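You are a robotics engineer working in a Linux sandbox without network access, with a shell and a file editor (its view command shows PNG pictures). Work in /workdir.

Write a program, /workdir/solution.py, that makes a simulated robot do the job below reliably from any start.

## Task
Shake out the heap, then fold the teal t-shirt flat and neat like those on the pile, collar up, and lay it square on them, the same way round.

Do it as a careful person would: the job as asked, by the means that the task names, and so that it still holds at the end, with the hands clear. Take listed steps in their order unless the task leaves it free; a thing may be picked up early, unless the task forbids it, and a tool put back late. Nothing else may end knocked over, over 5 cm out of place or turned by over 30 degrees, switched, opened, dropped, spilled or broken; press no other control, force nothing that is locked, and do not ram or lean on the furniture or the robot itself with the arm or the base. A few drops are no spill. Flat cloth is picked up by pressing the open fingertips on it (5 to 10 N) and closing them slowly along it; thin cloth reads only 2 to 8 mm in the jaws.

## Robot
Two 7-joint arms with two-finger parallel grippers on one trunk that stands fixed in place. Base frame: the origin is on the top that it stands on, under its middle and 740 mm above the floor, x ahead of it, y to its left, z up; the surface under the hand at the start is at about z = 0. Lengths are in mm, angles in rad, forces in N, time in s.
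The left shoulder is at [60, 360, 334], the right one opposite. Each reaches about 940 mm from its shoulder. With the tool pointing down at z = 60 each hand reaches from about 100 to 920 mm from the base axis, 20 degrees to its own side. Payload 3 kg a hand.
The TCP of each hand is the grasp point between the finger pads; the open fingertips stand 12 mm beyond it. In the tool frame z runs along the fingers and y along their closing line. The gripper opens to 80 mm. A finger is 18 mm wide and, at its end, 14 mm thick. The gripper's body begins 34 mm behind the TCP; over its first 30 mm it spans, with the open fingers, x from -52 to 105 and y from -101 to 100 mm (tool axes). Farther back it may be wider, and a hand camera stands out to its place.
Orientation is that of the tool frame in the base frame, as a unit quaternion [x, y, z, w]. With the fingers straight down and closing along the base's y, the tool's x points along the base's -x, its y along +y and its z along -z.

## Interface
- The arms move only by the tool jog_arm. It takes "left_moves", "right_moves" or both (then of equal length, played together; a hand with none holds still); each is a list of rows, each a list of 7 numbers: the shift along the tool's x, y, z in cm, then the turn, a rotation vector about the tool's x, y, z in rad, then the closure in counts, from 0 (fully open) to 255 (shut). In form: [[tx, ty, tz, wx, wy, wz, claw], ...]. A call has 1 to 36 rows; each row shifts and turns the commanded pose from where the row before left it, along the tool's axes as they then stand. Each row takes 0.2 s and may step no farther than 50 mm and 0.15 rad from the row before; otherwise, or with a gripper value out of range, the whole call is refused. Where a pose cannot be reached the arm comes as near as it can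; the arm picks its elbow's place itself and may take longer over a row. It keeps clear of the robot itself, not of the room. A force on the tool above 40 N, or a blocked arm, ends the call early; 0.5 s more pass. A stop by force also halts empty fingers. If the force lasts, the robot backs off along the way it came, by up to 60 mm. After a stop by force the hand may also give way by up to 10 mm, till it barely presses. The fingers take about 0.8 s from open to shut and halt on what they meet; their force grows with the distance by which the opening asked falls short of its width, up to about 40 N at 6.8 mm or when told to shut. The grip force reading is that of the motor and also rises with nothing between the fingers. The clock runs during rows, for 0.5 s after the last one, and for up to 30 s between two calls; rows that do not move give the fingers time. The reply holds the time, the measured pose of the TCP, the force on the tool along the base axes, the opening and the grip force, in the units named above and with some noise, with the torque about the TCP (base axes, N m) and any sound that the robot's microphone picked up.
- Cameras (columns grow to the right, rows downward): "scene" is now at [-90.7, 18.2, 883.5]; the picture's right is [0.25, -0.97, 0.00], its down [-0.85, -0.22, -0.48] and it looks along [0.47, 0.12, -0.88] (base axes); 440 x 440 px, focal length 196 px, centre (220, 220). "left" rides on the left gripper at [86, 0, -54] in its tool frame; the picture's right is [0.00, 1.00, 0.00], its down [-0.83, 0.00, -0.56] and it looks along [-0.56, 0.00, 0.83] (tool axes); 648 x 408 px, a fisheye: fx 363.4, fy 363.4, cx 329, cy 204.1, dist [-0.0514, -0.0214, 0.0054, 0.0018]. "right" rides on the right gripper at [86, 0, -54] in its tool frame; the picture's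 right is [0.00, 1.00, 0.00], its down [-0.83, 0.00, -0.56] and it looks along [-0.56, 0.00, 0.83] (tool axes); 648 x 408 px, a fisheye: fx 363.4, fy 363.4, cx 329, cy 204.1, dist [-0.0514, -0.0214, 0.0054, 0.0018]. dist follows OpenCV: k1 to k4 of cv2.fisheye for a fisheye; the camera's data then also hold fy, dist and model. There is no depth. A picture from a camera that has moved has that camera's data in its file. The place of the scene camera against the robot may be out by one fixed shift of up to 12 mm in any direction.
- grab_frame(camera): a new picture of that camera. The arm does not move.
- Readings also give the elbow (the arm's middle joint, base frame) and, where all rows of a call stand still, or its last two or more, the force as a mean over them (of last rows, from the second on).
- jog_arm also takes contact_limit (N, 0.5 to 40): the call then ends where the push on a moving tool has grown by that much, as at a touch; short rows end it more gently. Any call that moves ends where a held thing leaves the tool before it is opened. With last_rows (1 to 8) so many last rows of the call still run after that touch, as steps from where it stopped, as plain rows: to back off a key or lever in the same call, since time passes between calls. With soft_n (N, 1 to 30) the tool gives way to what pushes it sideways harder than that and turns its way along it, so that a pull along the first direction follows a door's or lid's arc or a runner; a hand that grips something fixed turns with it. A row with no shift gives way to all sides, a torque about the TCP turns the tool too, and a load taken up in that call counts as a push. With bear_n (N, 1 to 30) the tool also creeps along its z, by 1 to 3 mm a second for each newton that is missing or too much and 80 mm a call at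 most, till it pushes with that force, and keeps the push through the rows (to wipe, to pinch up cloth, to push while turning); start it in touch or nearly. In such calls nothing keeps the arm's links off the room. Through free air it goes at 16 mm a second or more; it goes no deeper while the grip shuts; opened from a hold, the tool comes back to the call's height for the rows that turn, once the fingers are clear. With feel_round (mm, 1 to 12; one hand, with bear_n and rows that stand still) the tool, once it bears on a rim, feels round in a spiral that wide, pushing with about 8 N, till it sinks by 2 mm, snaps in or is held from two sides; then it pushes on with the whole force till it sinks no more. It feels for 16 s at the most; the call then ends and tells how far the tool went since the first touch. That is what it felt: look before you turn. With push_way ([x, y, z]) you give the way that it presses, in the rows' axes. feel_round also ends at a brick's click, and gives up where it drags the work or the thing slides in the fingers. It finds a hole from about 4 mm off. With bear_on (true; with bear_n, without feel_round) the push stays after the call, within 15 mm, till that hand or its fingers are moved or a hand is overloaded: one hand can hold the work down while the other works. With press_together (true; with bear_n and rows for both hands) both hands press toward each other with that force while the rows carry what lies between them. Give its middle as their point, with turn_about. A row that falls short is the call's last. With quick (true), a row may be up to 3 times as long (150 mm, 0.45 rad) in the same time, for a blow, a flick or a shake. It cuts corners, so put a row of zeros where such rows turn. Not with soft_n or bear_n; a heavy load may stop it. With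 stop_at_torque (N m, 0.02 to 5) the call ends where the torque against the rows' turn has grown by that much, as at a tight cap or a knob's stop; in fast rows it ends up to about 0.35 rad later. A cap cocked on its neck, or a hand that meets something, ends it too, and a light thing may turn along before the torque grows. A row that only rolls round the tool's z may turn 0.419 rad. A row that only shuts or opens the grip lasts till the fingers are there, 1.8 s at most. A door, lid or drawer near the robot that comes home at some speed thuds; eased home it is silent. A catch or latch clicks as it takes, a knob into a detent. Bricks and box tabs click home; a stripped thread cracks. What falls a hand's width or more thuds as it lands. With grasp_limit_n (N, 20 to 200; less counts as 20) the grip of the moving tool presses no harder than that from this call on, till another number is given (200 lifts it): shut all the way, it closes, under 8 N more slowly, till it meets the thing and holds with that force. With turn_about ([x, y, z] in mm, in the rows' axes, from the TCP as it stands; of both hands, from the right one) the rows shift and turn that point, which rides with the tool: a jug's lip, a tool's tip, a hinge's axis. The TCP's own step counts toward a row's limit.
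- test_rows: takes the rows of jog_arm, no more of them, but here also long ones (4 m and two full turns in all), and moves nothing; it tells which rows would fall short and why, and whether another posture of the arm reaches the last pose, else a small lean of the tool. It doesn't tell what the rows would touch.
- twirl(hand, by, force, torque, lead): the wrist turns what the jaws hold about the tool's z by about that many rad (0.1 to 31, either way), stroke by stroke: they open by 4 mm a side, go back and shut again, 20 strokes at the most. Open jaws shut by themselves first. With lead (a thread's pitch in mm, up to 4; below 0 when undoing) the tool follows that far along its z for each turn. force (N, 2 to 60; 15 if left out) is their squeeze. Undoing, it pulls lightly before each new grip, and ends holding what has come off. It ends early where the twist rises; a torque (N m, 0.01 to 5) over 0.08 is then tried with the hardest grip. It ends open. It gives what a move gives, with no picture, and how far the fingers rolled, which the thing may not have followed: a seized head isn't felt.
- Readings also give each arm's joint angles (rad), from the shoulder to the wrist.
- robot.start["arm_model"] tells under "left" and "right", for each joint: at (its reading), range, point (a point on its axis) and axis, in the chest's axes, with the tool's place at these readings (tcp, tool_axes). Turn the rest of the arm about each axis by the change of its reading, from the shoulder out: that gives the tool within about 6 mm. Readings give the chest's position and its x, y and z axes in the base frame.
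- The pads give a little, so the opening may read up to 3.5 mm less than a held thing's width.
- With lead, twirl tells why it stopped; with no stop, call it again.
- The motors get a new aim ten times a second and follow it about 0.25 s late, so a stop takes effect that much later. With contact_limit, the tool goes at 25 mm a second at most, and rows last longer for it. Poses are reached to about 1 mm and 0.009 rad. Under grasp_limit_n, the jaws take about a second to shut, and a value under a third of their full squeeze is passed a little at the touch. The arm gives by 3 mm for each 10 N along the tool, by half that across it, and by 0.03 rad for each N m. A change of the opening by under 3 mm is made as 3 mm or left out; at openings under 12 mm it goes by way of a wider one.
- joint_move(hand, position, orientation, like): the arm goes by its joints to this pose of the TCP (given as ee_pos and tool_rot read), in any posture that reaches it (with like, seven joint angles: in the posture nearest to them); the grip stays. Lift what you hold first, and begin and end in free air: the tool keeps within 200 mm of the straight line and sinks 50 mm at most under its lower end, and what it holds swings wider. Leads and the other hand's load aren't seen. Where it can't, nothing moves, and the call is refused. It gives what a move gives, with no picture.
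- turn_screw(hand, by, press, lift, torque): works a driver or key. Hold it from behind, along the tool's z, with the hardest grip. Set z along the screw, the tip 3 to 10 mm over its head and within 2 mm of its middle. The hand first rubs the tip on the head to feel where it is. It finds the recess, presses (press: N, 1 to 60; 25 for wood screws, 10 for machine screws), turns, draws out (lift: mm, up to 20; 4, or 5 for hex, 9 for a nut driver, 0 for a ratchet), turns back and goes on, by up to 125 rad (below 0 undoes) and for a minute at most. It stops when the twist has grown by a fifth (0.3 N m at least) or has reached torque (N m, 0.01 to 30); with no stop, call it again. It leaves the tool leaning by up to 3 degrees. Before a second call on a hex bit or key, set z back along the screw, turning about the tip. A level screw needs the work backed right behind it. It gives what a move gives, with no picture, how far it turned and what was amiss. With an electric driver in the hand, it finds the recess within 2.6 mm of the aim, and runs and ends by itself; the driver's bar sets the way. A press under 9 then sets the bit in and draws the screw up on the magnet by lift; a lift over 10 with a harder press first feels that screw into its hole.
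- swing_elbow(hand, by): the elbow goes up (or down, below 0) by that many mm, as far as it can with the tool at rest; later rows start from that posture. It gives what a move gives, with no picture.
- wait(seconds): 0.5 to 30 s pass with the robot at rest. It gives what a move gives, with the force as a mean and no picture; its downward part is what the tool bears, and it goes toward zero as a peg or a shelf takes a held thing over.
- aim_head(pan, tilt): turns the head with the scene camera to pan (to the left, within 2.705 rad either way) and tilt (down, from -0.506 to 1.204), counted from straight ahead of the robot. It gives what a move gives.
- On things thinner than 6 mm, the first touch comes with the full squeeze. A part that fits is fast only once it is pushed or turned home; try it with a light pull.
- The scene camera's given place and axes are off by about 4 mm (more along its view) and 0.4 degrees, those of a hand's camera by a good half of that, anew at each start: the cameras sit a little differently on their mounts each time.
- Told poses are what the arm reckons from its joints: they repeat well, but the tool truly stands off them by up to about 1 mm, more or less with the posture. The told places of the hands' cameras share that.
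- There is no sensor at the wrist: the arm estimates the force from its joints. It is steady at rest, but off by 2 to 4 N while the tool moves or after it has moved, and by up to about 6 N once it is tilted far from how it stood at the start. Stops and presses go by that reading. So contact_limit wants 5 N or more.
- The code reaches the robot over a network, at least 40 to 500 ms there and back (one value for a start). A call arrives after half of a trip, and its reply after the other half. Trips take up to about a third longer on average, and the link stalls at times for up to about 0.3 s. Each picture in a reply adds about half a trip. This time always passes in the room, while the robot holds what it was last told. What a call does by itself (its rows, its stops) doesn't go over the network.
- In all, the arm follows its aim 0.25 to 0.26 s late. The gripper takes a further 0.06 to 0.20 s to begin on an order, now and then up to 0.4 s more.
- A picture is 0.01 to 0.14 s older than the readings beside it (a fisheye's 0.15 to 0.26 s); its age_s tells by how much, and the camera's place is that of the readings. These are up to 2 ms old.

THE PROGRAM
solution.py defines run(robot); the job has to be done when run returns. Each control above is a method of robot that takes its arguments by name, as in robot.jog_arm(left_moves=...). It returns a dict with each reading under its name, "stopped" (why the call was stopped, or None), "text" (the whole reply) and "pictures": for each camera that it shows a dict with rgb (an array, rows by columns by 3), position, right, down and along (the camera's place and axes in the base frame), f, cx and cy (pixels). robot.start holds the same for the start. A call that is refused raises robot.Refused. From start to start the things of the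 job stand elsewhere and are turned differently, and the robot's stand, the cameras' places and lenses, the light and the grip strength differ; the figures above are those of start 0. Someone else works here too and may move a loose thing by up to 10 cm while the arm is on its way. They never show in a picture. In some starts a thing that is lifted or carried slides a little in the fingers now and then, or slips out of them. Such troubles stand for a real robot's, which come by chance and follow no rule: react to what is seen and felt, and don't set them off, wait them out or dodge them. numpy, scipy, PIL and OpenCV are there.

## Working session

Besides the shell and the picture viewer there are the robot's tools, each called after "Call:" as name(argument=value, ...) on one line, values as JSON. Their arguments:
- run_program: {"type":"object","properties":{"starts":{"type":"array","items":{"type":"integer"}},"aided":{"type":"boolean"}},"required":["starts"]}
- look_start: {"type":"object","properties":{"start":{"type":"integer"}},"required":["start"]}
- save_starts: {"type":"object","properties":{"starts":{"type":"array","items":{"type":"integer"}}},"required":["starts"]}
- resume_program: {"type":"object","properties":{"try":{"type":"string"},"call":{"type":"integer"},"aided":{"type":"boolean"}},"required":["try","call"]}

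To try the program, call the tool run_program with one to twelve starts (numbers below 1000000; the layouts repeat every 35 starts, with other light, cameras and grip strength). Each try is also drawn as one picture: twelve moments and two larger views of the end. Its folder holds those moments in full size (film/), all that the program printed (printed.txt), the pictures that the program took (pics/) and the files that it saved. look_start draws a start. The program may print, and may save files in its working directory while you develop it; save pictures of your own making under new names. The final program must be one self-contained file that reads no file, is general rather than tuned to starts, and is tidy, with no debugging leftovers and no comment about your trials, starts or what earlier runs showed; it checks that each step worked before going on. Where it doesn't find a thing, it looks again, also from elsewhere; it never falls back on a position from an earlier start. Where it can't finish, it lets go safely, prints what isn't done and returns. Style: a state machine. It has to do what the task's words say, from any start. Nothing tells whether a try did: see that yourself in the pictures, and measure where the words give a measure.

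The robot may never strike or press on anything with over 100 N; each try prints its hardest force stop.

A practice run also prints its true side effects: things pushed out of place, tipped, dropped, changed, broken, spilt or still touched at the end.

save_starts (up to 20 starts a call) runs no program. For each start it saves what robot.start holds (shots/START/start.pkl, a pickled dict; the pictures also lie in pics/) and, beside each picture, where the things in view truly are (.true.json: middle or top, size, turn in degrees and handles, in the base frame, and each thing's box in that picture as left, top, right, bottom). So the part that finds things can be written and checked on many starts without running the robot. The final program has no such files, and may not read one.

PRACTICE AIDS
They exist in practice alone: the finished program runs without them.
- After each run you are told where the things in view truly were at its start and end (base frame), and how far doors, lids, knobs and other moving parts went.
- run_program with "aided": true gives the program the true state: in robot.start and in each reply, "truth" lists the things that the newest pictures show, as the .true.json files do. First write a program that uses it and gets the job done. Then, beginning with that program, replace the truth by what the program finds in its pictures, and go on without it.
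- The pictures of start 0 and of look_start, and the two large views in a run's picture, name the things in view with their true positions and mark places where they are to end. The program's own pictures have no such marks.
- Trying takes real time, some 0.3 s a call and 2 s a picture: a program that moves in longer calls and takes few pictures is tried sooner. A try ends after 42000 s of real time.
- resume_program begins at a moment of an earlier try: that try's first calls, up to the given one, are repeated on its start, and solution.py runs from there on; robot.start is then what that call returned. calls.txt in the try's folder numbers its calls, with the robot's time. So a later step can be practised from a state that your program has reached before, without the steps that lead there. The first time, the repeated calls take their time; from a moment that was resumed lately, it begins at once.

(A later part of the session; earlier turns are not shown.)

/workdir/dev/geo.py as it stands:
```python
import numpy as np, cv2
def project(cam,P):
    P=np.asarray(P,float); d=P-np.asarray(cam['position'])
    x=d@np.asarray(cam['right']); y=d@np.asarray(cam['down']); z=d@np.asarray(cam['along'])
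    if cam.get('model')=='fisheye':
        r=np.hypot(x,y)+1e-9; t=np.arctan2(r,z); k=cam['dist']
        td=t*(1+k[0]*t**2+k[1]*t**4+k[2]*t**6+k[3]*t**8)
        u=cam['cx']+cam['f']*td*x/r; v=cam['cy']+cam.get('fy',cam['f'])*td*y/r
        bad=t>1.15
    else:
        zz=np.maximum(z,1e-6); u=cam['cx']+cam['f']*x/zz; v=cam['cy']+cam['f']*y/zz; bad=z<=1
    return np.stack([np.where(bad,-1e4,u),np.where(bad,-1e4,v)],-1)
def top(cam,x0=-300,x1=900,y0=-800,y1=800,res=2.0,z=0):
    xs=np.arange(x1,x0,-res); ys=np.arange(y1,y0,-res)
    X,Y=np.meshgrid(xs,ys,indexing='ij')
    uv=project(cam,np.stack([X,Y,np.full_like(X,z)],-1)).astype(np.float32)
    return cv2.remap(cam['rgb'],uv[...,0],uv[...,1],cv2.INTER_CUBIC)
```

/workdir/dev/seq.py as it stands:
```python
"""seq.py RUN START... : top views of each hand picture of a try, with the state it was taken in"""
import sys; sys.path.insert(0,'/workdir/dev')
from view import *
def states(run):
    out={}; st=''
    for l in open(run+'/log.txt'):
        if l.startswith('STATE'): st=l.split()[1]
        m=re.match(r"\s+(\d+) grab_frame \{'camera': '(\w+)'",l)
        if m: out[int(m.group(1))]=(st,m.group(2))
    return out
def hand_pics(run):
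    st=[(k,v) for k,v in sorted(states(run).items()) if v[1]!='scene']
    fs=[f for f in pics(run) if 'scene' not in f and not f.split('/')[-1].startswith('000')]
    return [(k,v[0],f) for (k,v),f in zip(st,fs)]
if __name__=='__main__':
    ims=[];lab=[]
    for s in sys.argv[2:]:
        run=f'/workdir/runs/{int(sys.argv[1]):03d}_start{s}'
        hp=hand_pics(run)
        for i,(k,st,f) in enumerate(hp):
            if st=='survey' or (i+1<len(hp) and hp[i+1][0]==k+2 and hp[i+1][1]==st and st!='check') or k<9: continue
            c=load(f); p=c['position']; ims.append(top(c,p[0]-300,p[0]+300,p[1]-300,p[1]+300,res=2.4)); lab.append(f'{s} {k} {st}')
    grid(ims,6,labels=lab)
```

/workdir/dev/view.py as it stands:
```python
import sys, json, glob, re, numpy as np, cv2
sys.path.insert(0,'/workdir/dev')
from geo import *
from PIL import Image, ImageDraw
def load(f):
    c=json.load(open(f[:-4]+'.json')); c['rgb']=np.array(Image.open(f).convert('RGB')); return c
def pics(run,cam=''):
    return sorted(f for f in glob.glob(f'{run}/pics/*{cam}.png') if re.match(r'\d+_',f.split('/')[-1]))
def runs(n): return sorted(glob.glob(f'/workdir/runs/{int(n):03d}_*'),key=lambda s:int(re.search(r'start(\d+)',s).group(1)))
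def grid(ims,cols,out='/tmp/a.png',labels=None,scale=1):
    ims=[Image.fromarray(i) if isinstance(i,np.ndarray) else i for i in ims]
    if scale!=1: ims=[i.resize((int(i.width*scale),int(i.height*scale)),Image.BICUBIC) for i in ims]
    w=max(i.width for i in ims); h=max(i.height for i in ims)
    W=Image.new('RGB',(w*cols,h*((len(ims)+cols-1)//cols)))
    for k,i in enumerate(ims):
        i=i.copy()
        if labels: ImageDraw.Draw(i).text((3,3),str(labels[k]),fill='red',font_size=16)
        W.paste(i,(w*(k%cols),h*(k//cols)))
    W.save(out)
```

View /tmp/a.png

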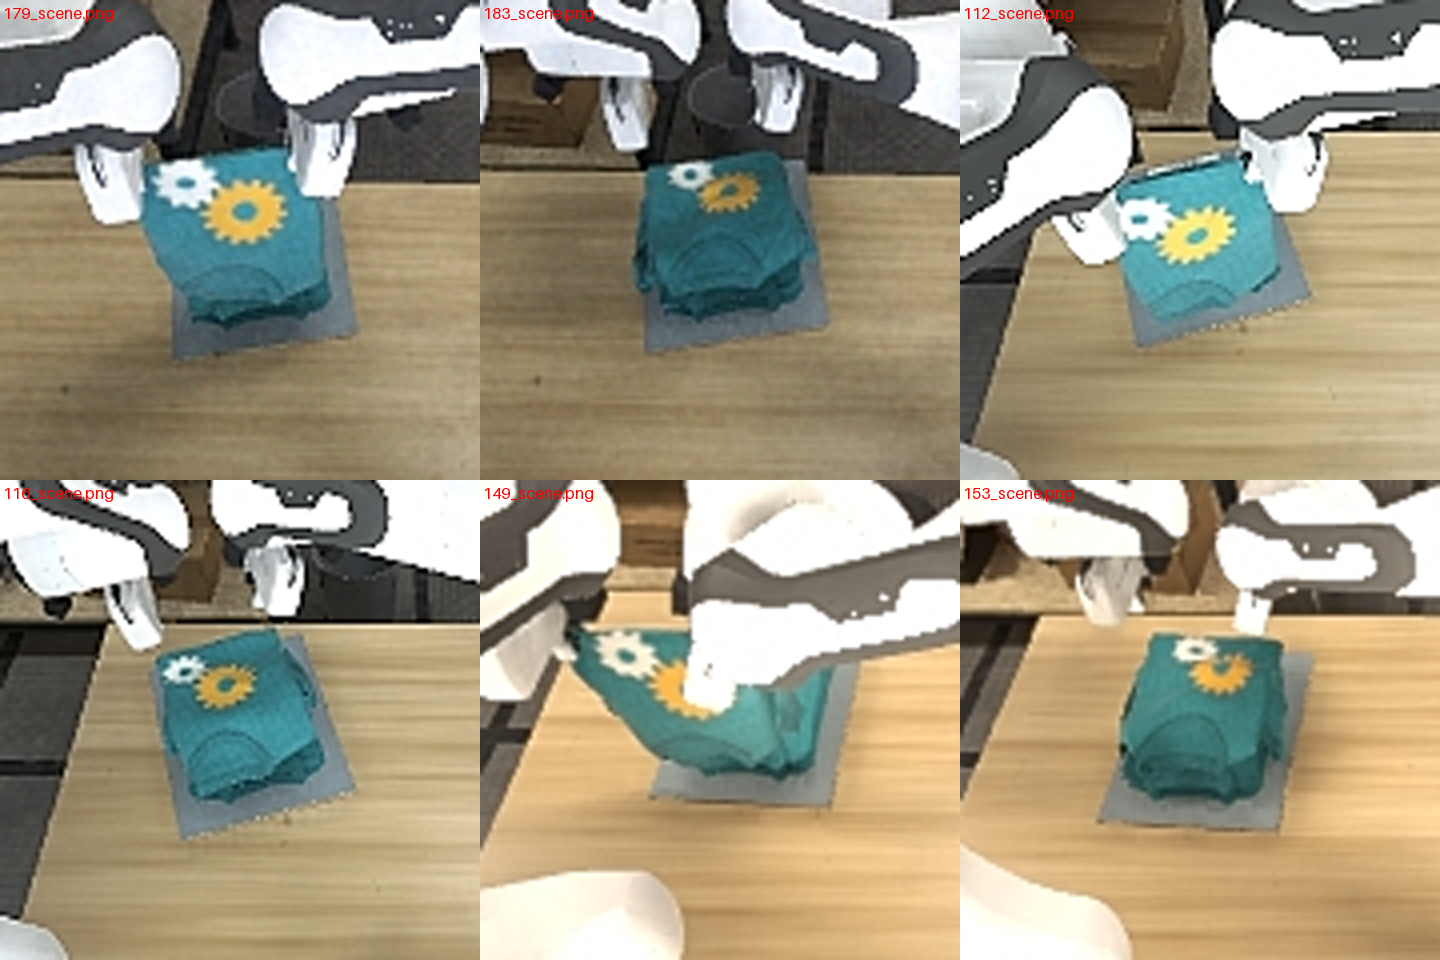

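```bash
cd /workdir && for i in 0 4 16 17 3 12; do echo == $i; grep -A10 "STATE fold_half" runs/012_start$i/log.txt | grep jog | sed -E "s/ real [0-9]+ t [0-9.]+//; s/, 'q', \[[^]]*\]//g" | cut -c1-200; done; for i in 14 15; do echo == $i; grep -m2 -A7 "STATE fold_half" runs/012_start$i/log.txt | cut -c1-420; done; echo == 9;  grep -m2 -A5 "STATE fold_side" runs/012_start9/log.txt | cut -c1-420; echo == 10; grep -B5 TROUBLE runs/012_start10/log.txt | cut -c1-420
```

```text
== 0
   112 jog 21  ('l', [221, 60, 111], 79.6, [1, 0, 0]) ('r', [201, -90, 110], 79.7, [0, -1, 0]) 
   113 jog 3  ('l', [222, 63, 33], 41.6, [0, 0, 0]) ('r', [201, -89, 33], 41.8, [2, -1, 0]) 
   114 jog 5  ('l', [220, 61, 25], 41.6, [0, 0, 3]) ('r', [201, -89, 22], 41.8, [1, 1, 1]) 
   115 jog 5  ('l', [219, 60, 22], 41.6, [0, -1, 5]) ('r', [202, -88, 20], 41.8, [0, 0, 7]) 
   116 jog 5  ('l', [219, 60, 21], 41.6, [0, 0, 7]) ('r', [202, -88, 20], 41.8, [0, 0, 7]) 
   117 jog 5  ('l', [219, 59, 21], 7.0, [1, -2, 8]) ('r', [202, -88, 20], 4.9, [1, 0, 7]) 
   118 jog 15  ('l', [555, -46, 41], 4.0, [0, 0, 2]) ('r', [482, -182, 41], 4.5, [2, 1, 1]) 
   119 jog 1  ('l', [555, -46, 41], 28.1, [0, 0, 1]) ('r', [482, -182, 41], 27.4, [2, 1, 0]) 
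   120 jog 3  ('l', [572, -53, 110], 28.1, [-1, 0, 1]) ('r', [500, -186, 110], 27.5, [2, 1, -2]) 
== 4
   67 jog 24  ('l', [256, -234, 110], 79.9, [1, 1, 0]) ('r', [325, -349, 110], 79.9, [0, 1, 0]) 
   68 jog 3  ('l', [254, -230, 32], 41.9, [1, 1, 0]) ('r', [327, -350, 33], 41.9, [-2, 1, 0]) 
   69 jog 5  ('l', [256, -234, 21], 41.8, [0, 1, 3]) ('r', [324, -348, 22], 41.9, [-2, 0, 1]) 
   70 jog 5  ('l', [256, -234, 20], 41.9, [0, 2, 6]) ('r', [324, -346, 18], 41.9, [0, -1, 6]) 
   71 jog 5  ('l', [257, -236, 20], 2.7, [4, 0, 8]) ('r', [324, -346, 18], 2.9, [0, 2, 9]) 
   72 jog 16  ('l', [611, -90, 39], 2.5, [0, 1, 2]) ('r', [638, -223, 39], 2.9, [-2, 2, 0]) 
   73 jog 1  ('l', [610, -90, 39], 27.5, [0, 1, 1]) ('r', [638, -222, 39], 27.7, [-2, 2, -1]) 
   74 jog 3  ('l', [627, -86, 110], 27.5, [0, 0, -1]) ('r', [656, -216, 110], 27.7, [-2, 2, -3]) 
== 16
   87 jog 16  ('l', [240, 98, 109], 79.6, [1, -1, 1]) ('r', [228, -41, 111], 80.0, [0, 1, 0]) 
   88 jog 3  ('l', [241, 97, 34], 41.6, [0, 0, 1]) ('r', [232, -44, 32], 42.0, [0, 1, -1]) 
   89 jog 5  ('l', [241, 97, 28], 41.6, [0, 0, 2]) ('r', [232, -40, 23], 42.0, [1, -1, 0]) 
   90 jog 5  ('l', [242, 97, 23], 41.6, [0, -2, 2]) ('r', [232, -39, 19], 42.0, [-1, -1, 5]) 
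   91 jog 5  ('l', [242, 97, 19], 41.6, [-1, 1, 3]) ('r', [232, -39, 19], 41.9, [0, -1, 7]) 
   92 jog 5  ('l', [242, 97, 18], 5.3, [0, 0, 7]) ('r', [232, -38, 19], 4.1, [-2, 0, 8]) 
   93 jog 13  ('l', [555, 85, 40], 3.1, [-1, 0, 4]) ('r', [550, -53, 39], 4.0, [-1, -1, 2]) 
   94 jog 1  ('l', [554, 85, 40], 28.1, [-1, 0, 3]) ('r', [550, -53, 38], 27.9, [-1, 0, 2]) 
   95 jog 3  ('l', [573, 82, 110], 28.1, [-1, 1, 1]) ('r', [569, -55, 110], 28.1, [0, -1, -1]) 
== 17
   153 jog 16  ('l', [278, 119, 109], 80.2, [2, 1, 0]) ('r', [248, -44, 110], 79.8, [-1, 0, 0]) 
   154 jog 3  ('l', [280, 119, 34], 42.2, [1, 0, 2]) ('r', [247, -45, 33], 41.8, [1, 1, 0]) 
   155 jog 5  ('l', [281, 119, 28], 42.2, [1, 0, 2]) ('r', [247, -43, 22], 41.8, [1, 0, 0]) 
   156 jog 5  ('l', [281, 119, 23], 42.2, [1, 0, 1]) ('r', [248, -42, 18], 41.4, [-1, -1, 5]) 
   157 jog 5  ('l', [281, 119, 18], 42.2, [1, 0, 2]) ('r', [248, -42, 18], 41.4, [-1, 0, 6]) 
   158 jog 5  ('l', [281, 119, 16], 7.2, [1, -1, 7]) ('r', [248, -42, 18], 6.8, [1, 0, 7]) 
   159 jog 14  ('l', [590, 24, 40], 6.5, [1, 0, 0]) ('r', [525, -128, 39], 3.4, [0, 0, 1]) 
   160 jog 1  ('l', [590, 24, 40], 27.4, [1, 0, 0]) ('r', [525, -128, 39], 28.1, [0, 0, 1]) 
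   161 jog 3  ('l', [608, 18, 110], 27.4, [1, 0, 0]) ('r', [543, -135, 110], 28.5, [0, 0, 0]) 
== 3
   68 jog 16  ('l', [243, 68, 109], 79.8, [1, 1, 1]) ('r', [246, -83, 111], 80.0, [1, 0, -1]) 
   69 jog 3  ('l', [243, 70, 33], 41.9, [0, 1, 1]) ('r', [246, -84, 32], 41.9, [-1, 1, 0]) 
   70 jog 5  ('l', [243, 69, 24], 41.9, [-1, 1, 0]) ('r', [245, -83, 26], 41.9, [0, 0, 2]) 
   71 jog 5  ('l', [243, 67, 18], 41.8, [-1, 0, 5]) ('r', [246, -82, 21], 41.9, [0, 1, 2]) 
   72 jog 5  ('l', [243, 67, 17], 41.8, [-1, 0, 7]) ('r', [245, -81, 18], 41.9, [0, 1, 3]) 
   73 jog 5  ('l', [243, 67, 17], 4.5, [0, 1, 7]) ('r', [246, -81, 18], 2.2, [0, 0, 7]) 
   74 jog 16  ('l', [627, 67, 40], 2.7, [0, 1, 1]) ('r', [622, -84, 39], 2.2, [1, -1, 1]) 
   75 jog 1  ('l', [627, 67, 40], 27.7, [0, 1, 0]) ('r', [622, -84, 39], 28.2, [1, -1, 1]) 
   76 jog 3  ('l', [645, 66, 111], 27.7, [0, 1, -1]) ('r', [640, -86, 110], 28.2, [0, -1, -1]) 
== 12
   176 jog 17  ('l', [224, 91, 110], 79.9, [3, 2, 1]) ('r', [159, -35, 110], 79.6, [0, -1, 1]) 
   177 jog 3  ('l', [223, 91, 33], 41.8, [1, 0, 1]) ('r', [158, -33, 33], 41.8, [1, -1, 0]) 
   178 jog 5  ('l', [223, 92, 27], 41.8, [2, 1, 1]) ('r', [158, -33, 24], 41.8, [0, -2, 0]) 
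   179 jog 5  ('l', [224, 92, 22], 41.8, [0, 0, 2]) ('r', [160, -32, 18], 41.8, [0, -2, 6]) 
   180 jog 5  ('l', [223, 92, 19], 41.8, [1, -1, 4]) ('r', [160, -32, 18], 41.8, [0, -2, 7]) 
   181 jog 5  ('l', [224, 91, 16], 6.1, [1, -1, 7]) ('r', [160, -32, 19], 7.9, [0, -1, 8]) 
   182 jog 13  ('l', [493, -38, 39], 5.8, [-1, 1, 1]) ('r', [434, -166, 41], 4.7, [-1, 0, 1]) 
   183 jog 1  ('l', [493, -38, 39], 28.1, [-1, 1, 1]) ('r', [434, -166, 41], 27.7, [0, -1, 0]) 
   184 jog 3  ('l', [509, -48, 110], 28.1, [-1, 0, -1]) ('r', [450, -174, 109], 27.7, [0, 0, 1]) 
== 14
STATE fold_half call 65 t 194.3 real 2169
   hold [35.03] {'left': array([257.69,  85.05,  24.  ,  -1.54,  -0.17,   0.  ]), 'right': array([247.52, -61.57,  24.  ,   1.6 ,  -0.17,  -0.  ])}
   66 jog 16 real 3 t 199.1  ('l', [258, 85, 110], 80.0, [2, 1, -3], 'q', [0.7, -0.1, 0.3, 3.0, 0.7, 0.2, -1.2]) ('r', [248, -62, 110], 80.0, [2, 0, 0], 'q', [1.4, -0.1, -0.3, 2.9, 0.5, 0.1, -1.0]) 
   67 jog 3 real 8 t 201.8 stopped in row 3 (left hand): the arm was blocked (arm near the other arm); the commanded pose is now the measured one ('l', [259, 85, 55], 42.0, [2, 0, -2], 'q', [0.3, 0.2, 0.7, 2.9, 0.4, -0.1, -1.0]) ('r', [248, -61, 54], 42.0, [2, 0, 1], 'q', [1.4, 0.2, -0.2, 2.7, 1.4, 0.1, -1.8]) 
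TROUBLE stopped in row 3 (left hand): the arm was blocked (arm near the other arm); the commanded pose is now the measured one
   pile [527.51 480.48   0.  ] frame [241.52  10.1    0.03] creases {1: 92, -1: 92} None
STATE recover call 67 t 201.8 real 2180
   68 jog 1 real 9 t 203.4  ('l', [259, 85, 56], 39.0, [2, 0, -2], 'q', [0.3, 0.2, 0.7, 2.9, 0.4, -0.1, -1.0]) ('r', [248, -61, 55], 39.0, [2, 0, 1], 'q', [1.4, 0.2, -0.2, 2.7, 1.4, 0.1, -1.8]) 
--
STATE fold_half call 74 t 219.0 real 2201
   hold [35.15] {'left': array([257.62,  88.15,  24.  ,  -1.55,  -0.17,   0.  ]), 'right': array([247.58, -58.32,  24.  ,   1.6 ,  -0.17,  -0.  ])}
   75 jog 16 real 3 t 223.6  ('l', [259, 88, 110], 80.0, [3, -1, -1], 'q', [0.8, -0.1, 0.2, 3.0, 0.8, 0.1, -1.2]) ('r', [246, -58, 110], 80.0, [1, 0, 0], 'q', [0.7, -0.1, 0.4, 2.9, 0.7, 0.2, -1.1]) 
   76 jog 3 real 2 t 226.1 stopped in row 3 (right hand): the arm was blocked; the commanded pose is now the measured one ('l', [259, 91, 59], 42.0, [2, 0, -2], 'q', [0.2, 0.2, 0.8, 2.9, 0.8, -0.1, -1.3]) ('r', [246, -60, 60], 42.0, [1, -2, 1], 'q', [0.6, 0.2, 0.5, 2.8, 1.0, -0.0, -1.4]) {'the left forearm leant on something, up to 21 N': ''}
TROUBLE stopped in row 3 (right hand): the arm was blocked; the commanded pose is now the measured one
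   pile [527.51 480.48   0.  ] frame [241.54  13.08   0.02] creases {1: 92, -1: 92} None
STATE recover call 76 t 226.1 real 2206
   77 jog 1 real 1 t 227.6  ('l', [259, 91, 59], 39.0, [2, 0, -2], 'q', [0.2, 0.2, 0.8, 2.9, 0.8, -0.1, -1.3]) ('r', [246, -60, 60], 39.0, [3, -2, 1], 'q', [0.6, 0.2, 0.5, 2.8, 1.0, -0.0, -1.4]) 
== 15
STATE fold_half call 62 t 189.2 real 2016
   hold [6.69] {'left': array([253.98, 162.44,  24.  ,  -1.75,   0.  ,   0.  ]), 'right': array([209.94,  24.23,  24.  ,   1.39,  -0.17,  -0.  ])}
   63 jog 15 real 4 t 195.2  ('l', [254, 163, 108], 79.6, [1, 0, 1], 'q', [-0.2, -0.6, 1.4, 3.0, 1.2, 0.7, -1.7]) ('r', [209, 24, 111], 80.0, [0, 1, 1], 'q', [0.7, 0.1, 0.5, 2.8, 0.1, 0.1, -0.3]) 
   64 jog 3 real 8 t 197.7  ('l', [254, 163, 49], 41.6, [0, -1, 1], 'q', [-1.3, -0.2, 2.5, 3.0, 1.2, 0.1, -1.8]) ('r', [210, 23, 32], 41.8, [0, 0, 2], 'q', [1.0, 0.4, 0.1, 2.7, -0.2, -0.1, -0.1]) {'left hand out of reach, approached as far as the arm can': 'row 3 (row 3: the arm would meet the other arm; short by 16.0 mm and 0.0 rad)'}
TROUBLE a hand fell short of its way
   pile [428.68 482.24   0.2 ] frame [231.02  96.48  -0.18] creases {1: 92, -1: 92} None
STATE recover call 64 t 197.7 real 2028
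   65 jog 1 real 4 t 199.2  ('l', [254, 163, 49], 41.6, [0, -1, 1], 'q', [-1.3, -0.2, 2.5, 3.0, 1.2, 0.1, -1.8]) ('r', [210, 23, 33], 38.8, [0, 0, 2], 'q', [1.1, 0.4, 0.1, 2.7, -0.2, -0.1, -0.1]) 
--
STATE fold_half call 69 t 209.8 real 2047
   hold [10.37] {'left': array([254.62, 157.92,  24.  ,  -1.75,   0.  ,   0.  ]), 'right': array([211.86,  21.83,  24.  ,   1.39,  -0.17,  -0.  ])}
   70 jog 16 real 3 t 215.0  ('l', [255, 160, 111], 79.6, [1, 0, 2], 'q', [-0.0, -0.4, 1.1, 3.0, 0.9, 0.5, -1.6]) ('r', [212, 21, 108], 80.0, [-1, -1, 1], 'q', [0.7, 0.1, 0.5, 2.8, -0.0, 0.1, -0.2]) 
   71 jog 3 real 8 t 217.4  ('l', [255, 158, 49], 41.6, [0, 0, 2], 'q', [-1.3, -0.2, 2.4, 2.9, 1.1, 0.1, -1.7]) ('r', [212, 20, 32], 42.0, [-1, -1, 1], 'q', [1.1, 0.4, 0.0, 2.7, -0.3, -0.1, 0.0]) {'left hand out of reach, approached as far as the arm can': 'row 3 (row 3: the arm would meet the other arm; short by 16.0 mm and 0.0 rad)'}
TROUBLE a hand fell short of its way
   pile [428.68 482.24   0.2 ] frame [230.95  94.04  -0.18] creases {1: 92, -1: 92} None
STATE recover call 71 t 217.4 real 2059
   72 jog 1 real 20 t 218.8  ('l', [255, 158, 49], 41.6, [0, 0, 1], 'q', [-1.3, -0.2, 2.4, 2.9, 1.1, 0.1, -1.7]) ('r', [212, 20, 33], 39.0, [-1, -1, 1], 'q', [1.1, 0.4, 0.0, 2.7, -0.3, -0.1, 0.0]) 
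== 9
STATE fold_side call 43 t 134.7 real 1512
   hold [25.9] {'left': array([337.08,  57.66,  16.  ,  -1.77,   0.  ,  -0.  ]), 'right': array([ 283.73, -287.88,   16.  ,   -0.2 ,    0.4 ,   -0.  ])}
   44 jog 15 real 3 t 139.7  ('l', [338, 58, 110], 79.5, [2, 1, 2], 'q', [0.4, 0.1, 0.4, 2.7, -0.1, 0.4, -0.9]) ('r', [284, -288, 111], 79.9, [0, 1, 1], 'q', [0.2, -0.2, 0.1, 3.0, 0.3, 0.8, 0.2]) 
   45 jog 3 real 17 t 142.2  ('l', [336, 57, 25], 36.1, [0, 0, 2], 'q', [0.6, 0.4, 0.2, 2.6, -0.4, 0.2, -0.6]) ('r', [286, -289, 25], 35.7, [-2, 1, 0], 'q', [0.2, 0.2, 0.1, 2.9, 0.4, 0.4, 0.1]) 
   46 jog 5 real 19 t 143.8  ('l', [336, 57, 20], 36.1, [1, -1, 2], 'q', [0.6, 0.4, 0.2, 2.6, -0.4, 0.1, -0.6]) ('r', [283, -288, 16], 35.8, [1, 1, 17], 'q', [0.2, 0.2, 0.1, 2.9, 0.4, 0.4, 0.0]) 
   47 jog 5 real 19 t 145.4  ('l', [336, 57, 15], 36.1, [0, 0, 2], 'q', [0.6, 0.4, 0.1, 2.6, -0.4, 0.1, -0.6]) ('r', [283, -288, 17], 35.7, [0, 2, 6], 'q', [0.2, 0.2, 0.1, 2.9, 0.4, 0.4, 0.1]) 
--
STATE fold_side call 55 t 159.6 real 1653
   hold [25.89] {'left': array([336.12,  60.85,  16.  ,  -1.77,   0.  ,  -0.  ]), 'right': array([ 279.74, -286.89,   16.  ,   -0.2 ,    0.4 ,   -0.  ])}
   56 jog 15 real 3 t 164.6  ('l', [336, 62, 109], 79.7, [0, 0, 1], 'q', [0.3, 0.1, 0.5, 2.7, -0.1, 0.4, -0.9]) ('r', [278, -288, 111], 79.7, [0, 0, 0], 'q', [-0.2, -0.3, 0.5, 3.0, 0.4, 0.8, 0.1]) 
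   57 jog 3 real 6 t 166.5  ('l', [336, 60, 26], 36.0, [0, 1, 1], 'q', [0.5, 0.4, 0.3, 2.6, -0.5, 0.2, -0.6]) ('r', [283, -288, 24], 36.5, [-2, 0, 1], 'q', [-0.2, 0.2, 0.4, 2.9, 0.2, 0.4, 0.2]) 
   58 jog 5 real 25 t 168.8 stopped in row 5 (right hand): the force on the tool passed its limit at 54 N (the readings are from after the stop); the commanded pose is now the measured one ('l', [336, 59, 20], 36.0, [0, 1, 0], 'q', [0.5, 0.4, 0.2, 2.6, -0.5, 0.2, -0.5]) ('r', [280, -288, 18], 35.7, [-2, 1, 1], 'q', [-0.2, 0.2, 0.4, 2.9, 0.2, 0.4, 0.2]) 
TROUBLE stopped in row 5 (right hand): the force on the tool passed its limit at 54 N (the readings are from after the stop); the commanded pose is now the measured one
== 10
   search [ 598.96 -169.44    2.82] 19.2 cpu 5.6
   hold [23.08] {'left': array([229.45, 125.89,  16.  ,  -0.24,   0.2 ,   0.  ]), 'right': array([ 158.03, -136.89,   16.  ,    1.33,    0.4 ,   -0.  ])}
   117 jog 12 real 6 t 361.2  ('l', [227, 127, 109], 80.1, [0, -1, 0], 'q', [0.8, -0.2, 0.2, 3.0, 0.3, 0.5, 0.4]) ('r', [160, -137, 110], 80.1, [-1, 1, 1], 'q', [0.8, -0.2, 0.4, 2.9, 0.0, 0.8, -0.2]) 
   118 jog 3 real 4 t 362.4  ('l', [232, 126, 25], 36.0, [-1, 0, 1], 'q', [0.8, 0.2, 0.2, 2.9, 0.5, 0.2, 0.3]) ('r', [160, -135, 24], 36.0, [-1, 0, -1], 'q', [0.8, 0.2, 0.3, 2.9, -0.4, 0.5, 0.1]) 
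   119 jog 5 real 22 t 364.4 stopped in row 5 (right hand): the force on the tool passed its limit at 61 N (the readings are from after the stop); the commanded pose is now the measured one ('l', [231, 125, 21], 36.0, [0, -1, 1], 'q', [0.8, 0.2, 0.2, 2.9, 0.5, 0.2, 0.3]) ('r', [160, -137, 18], 36.0, [-1, 0, 2], 'q', [0.8, 0.2, 0.3, 2.9, -0.4, 0.4, 0.2]) 
TROUBLE stopped in row 5 (right hand): the force on the tool passed its limit at 61 N (the readings are from after the stop); the commanded pose is now the measured one
```

```bash
cd /workdir && python3 dev/seq.py 12 3 9 14 15 12; for i in 3 9 14 15 12 10 17; do head -1 runs/012_start$i/log.txt | cut -c90-; done
```

```text
 'hem_step': 46.0, 'hem_inset': 8, 'hem_gap': 30, 'hem_roll': 0.0, 'sleeve': 'corner'}
'hem_step': 46.0, 'hem_inset': 4, 'hem_gap': 30, 'hem_roll': 0.0, 'sleeve': 'shoulder'}
 'hem_step': 46.0, 'hem_inset': 4, 'hem_gap': 30, 'hem_roll': 0.35, 'sleeve': 'middle'}
'hem_step': 46.0, 'hem_inset': 14, 'hem_gap': 36, 'hem_roll': 0.35, 'sleeve': 'middle'}
'hem_step': 46.0, 'hem_inset': 8, 'hem_gap': 30, 'hem_roll': 0.35, 'sleeve': 'corner'}
 'hem_step': 46.0, 'hem_inset': 14, 'hem_gap': 36, 'hem_roll': 0.35, 'sleeve': 'corner'}
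 'hem_step': 46.0, 'hem_inset': 4, 'hem_gap': 30, 'hem_roll': 0.35, 'sleeve': 'shoulder'}
```

View /tmp/a.png

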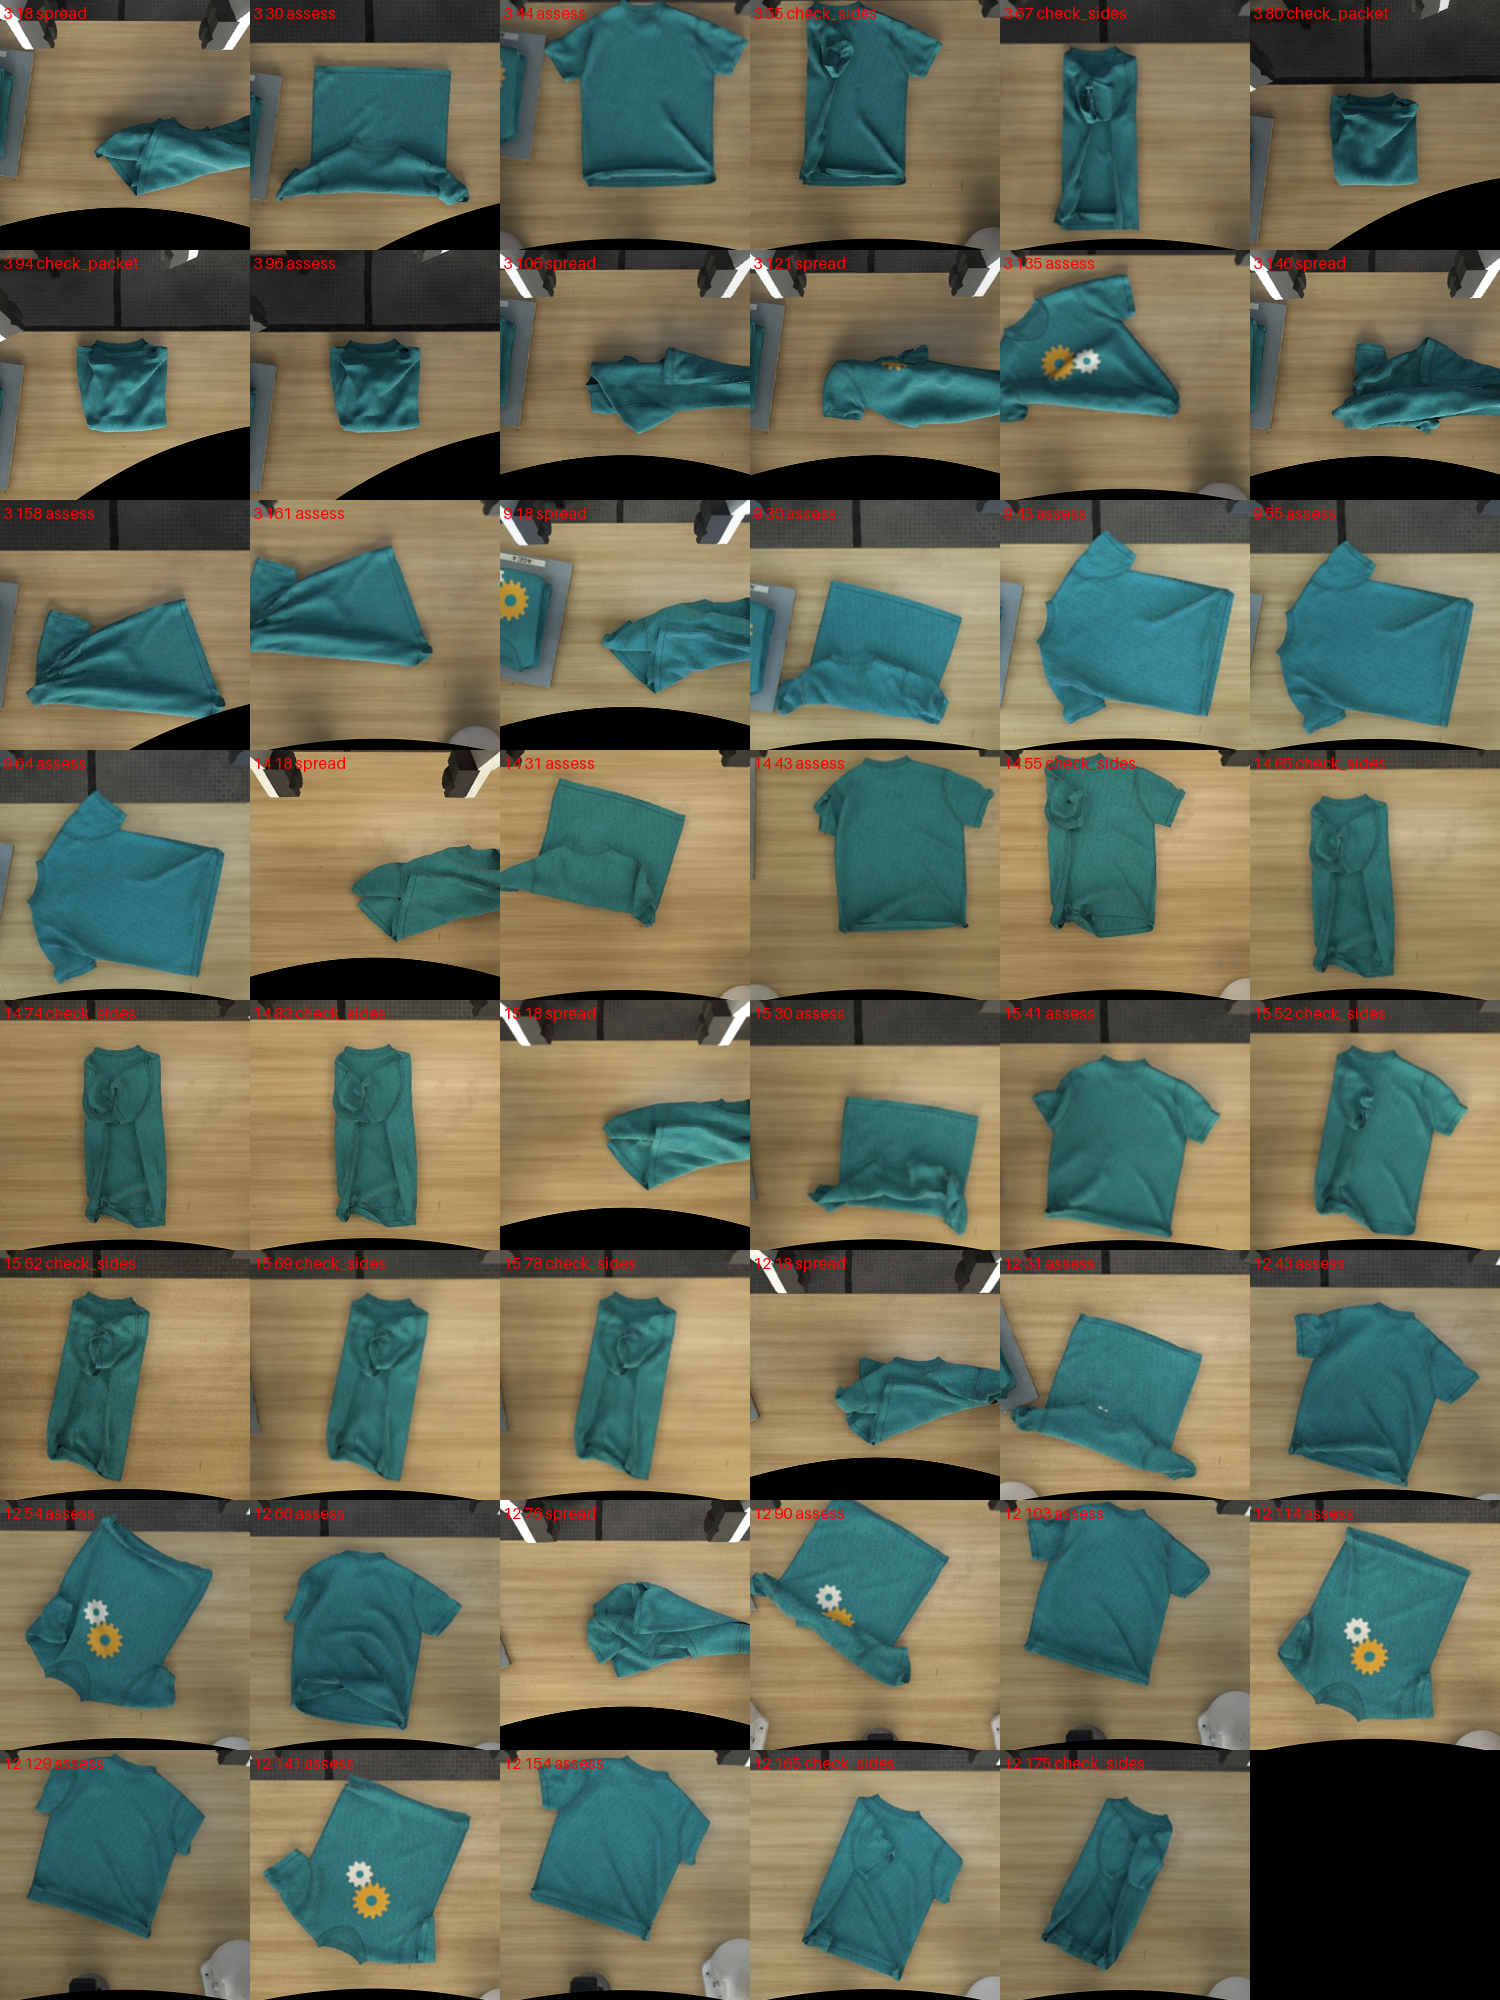

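```bash
cd /workdir && cat dev/kin.py | head -60 && python3 - <<'E'
import sys,pickle; sys.path.insert(0,'dev')
from view import *
ims=[];lab=[]
for i in range(35):
    s=pickle.load(open(f'shots/{i}/start.pkl','rb')); c=s['pictures']['scene']
    im=top(c,-200,900,-700,800,res=5).copy()
    px=lambda x,y:(int((800-y)/5),int((900-x)/5))
    for y in (360,-360): cv2.circle(im,px(60,y),14,(255,0,0),1)
    cv2.circle(im,px(0,0),7,(255,0,0),1)
    T=json.load(open(f'shots/{i}/pics/000_scene.true.json'))['things']
    P=[t for t in T if t['name'].startswith('folded')]
    ims.append(im); lab.append(f"{i} "+(f"{P[0]['centre'][0]:.0f},{P[0]['centre'][1]:.0f},{P[0]['yaw']-90:.0f}" if P else ''))
grid(ims,5,labels=lab)
E
```

```text
import numpy as np, pickle
from scipy.spatial.transform import Rotation as Rot
M=pickle.load(open('/workdir/shots/0/start.pkl','rb'))['arm_model']
CH=np.array([0,0,334.])
def rod(a,t):
    K=np.array([[0,-a[2],a[1]],[a[2],0,-a[0]],[-a[1],a[0],0]]); return np.eye(3)+np.sin(t)*K+(1-np.cos(t))*K@K
def fk(h,q):
    m=M[h]; R=np.eye(3); t=np.zeros(3); P=[];A=[]
    for i in range(7):
        a=np.array(m['axis'][i]); a/=np.linalg.norm(a); p=np.array(m['point'][i])
        P.append(R@p+t+CH); A.append(R@a)
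        Ri=rod(a,q[i]-m['at'][i]); t=R@(p-Ri@p)+t; R=R@Ri
    return R@np.array(m['tcp'])+t+CH, R@np.array(m['tool_axes']).T, np.array(P), np.array(A)
def ik(h,p,R,q=None,it=80):
    m=M[h]; lo,hi=np.array(m['range']).T
    q=np.array(m['at'] if q is None else q,float)
    for _ in range(it):
        x,Q,P,A=fk(h,q)
        e=np.r_[(p-x)/500,Rot.from_matrix(R.as_matrix()@Q.T).as_rotvec()]
        if np.linalg.norm(e)<1e-3: break
        J=np.vstack([np.cross(A,x-P).T/500,A.T])
        e=e*min(1,0.3/np.linalg.norm(e))
        dq=J.T@np.linalg.solve(J@J.T+1e-3*np.eye(6),e)
        N=np.eye(7)-np.linalg.pinv(J)@J; g=np.zeros(7); g[2]=-0.3*q[2]; g[4]=-0.1*q[4]; dq=dq+N@g
        bad=((q+dq<lo)|(q+dq>hi))
        if bad.any():
            J[:,bad]=0; dq=J.T@np.linalg.solve(J@J.T+1e-3*np.eye(6),e)
        q=np.clip(q+dq,lo,hi)
    x,Q,P,A=fk(h,q)
    return q,np.linalg.norm(p-x),Rot.from_matrix(R.as_matrix()@Q.T).magnitude()
```

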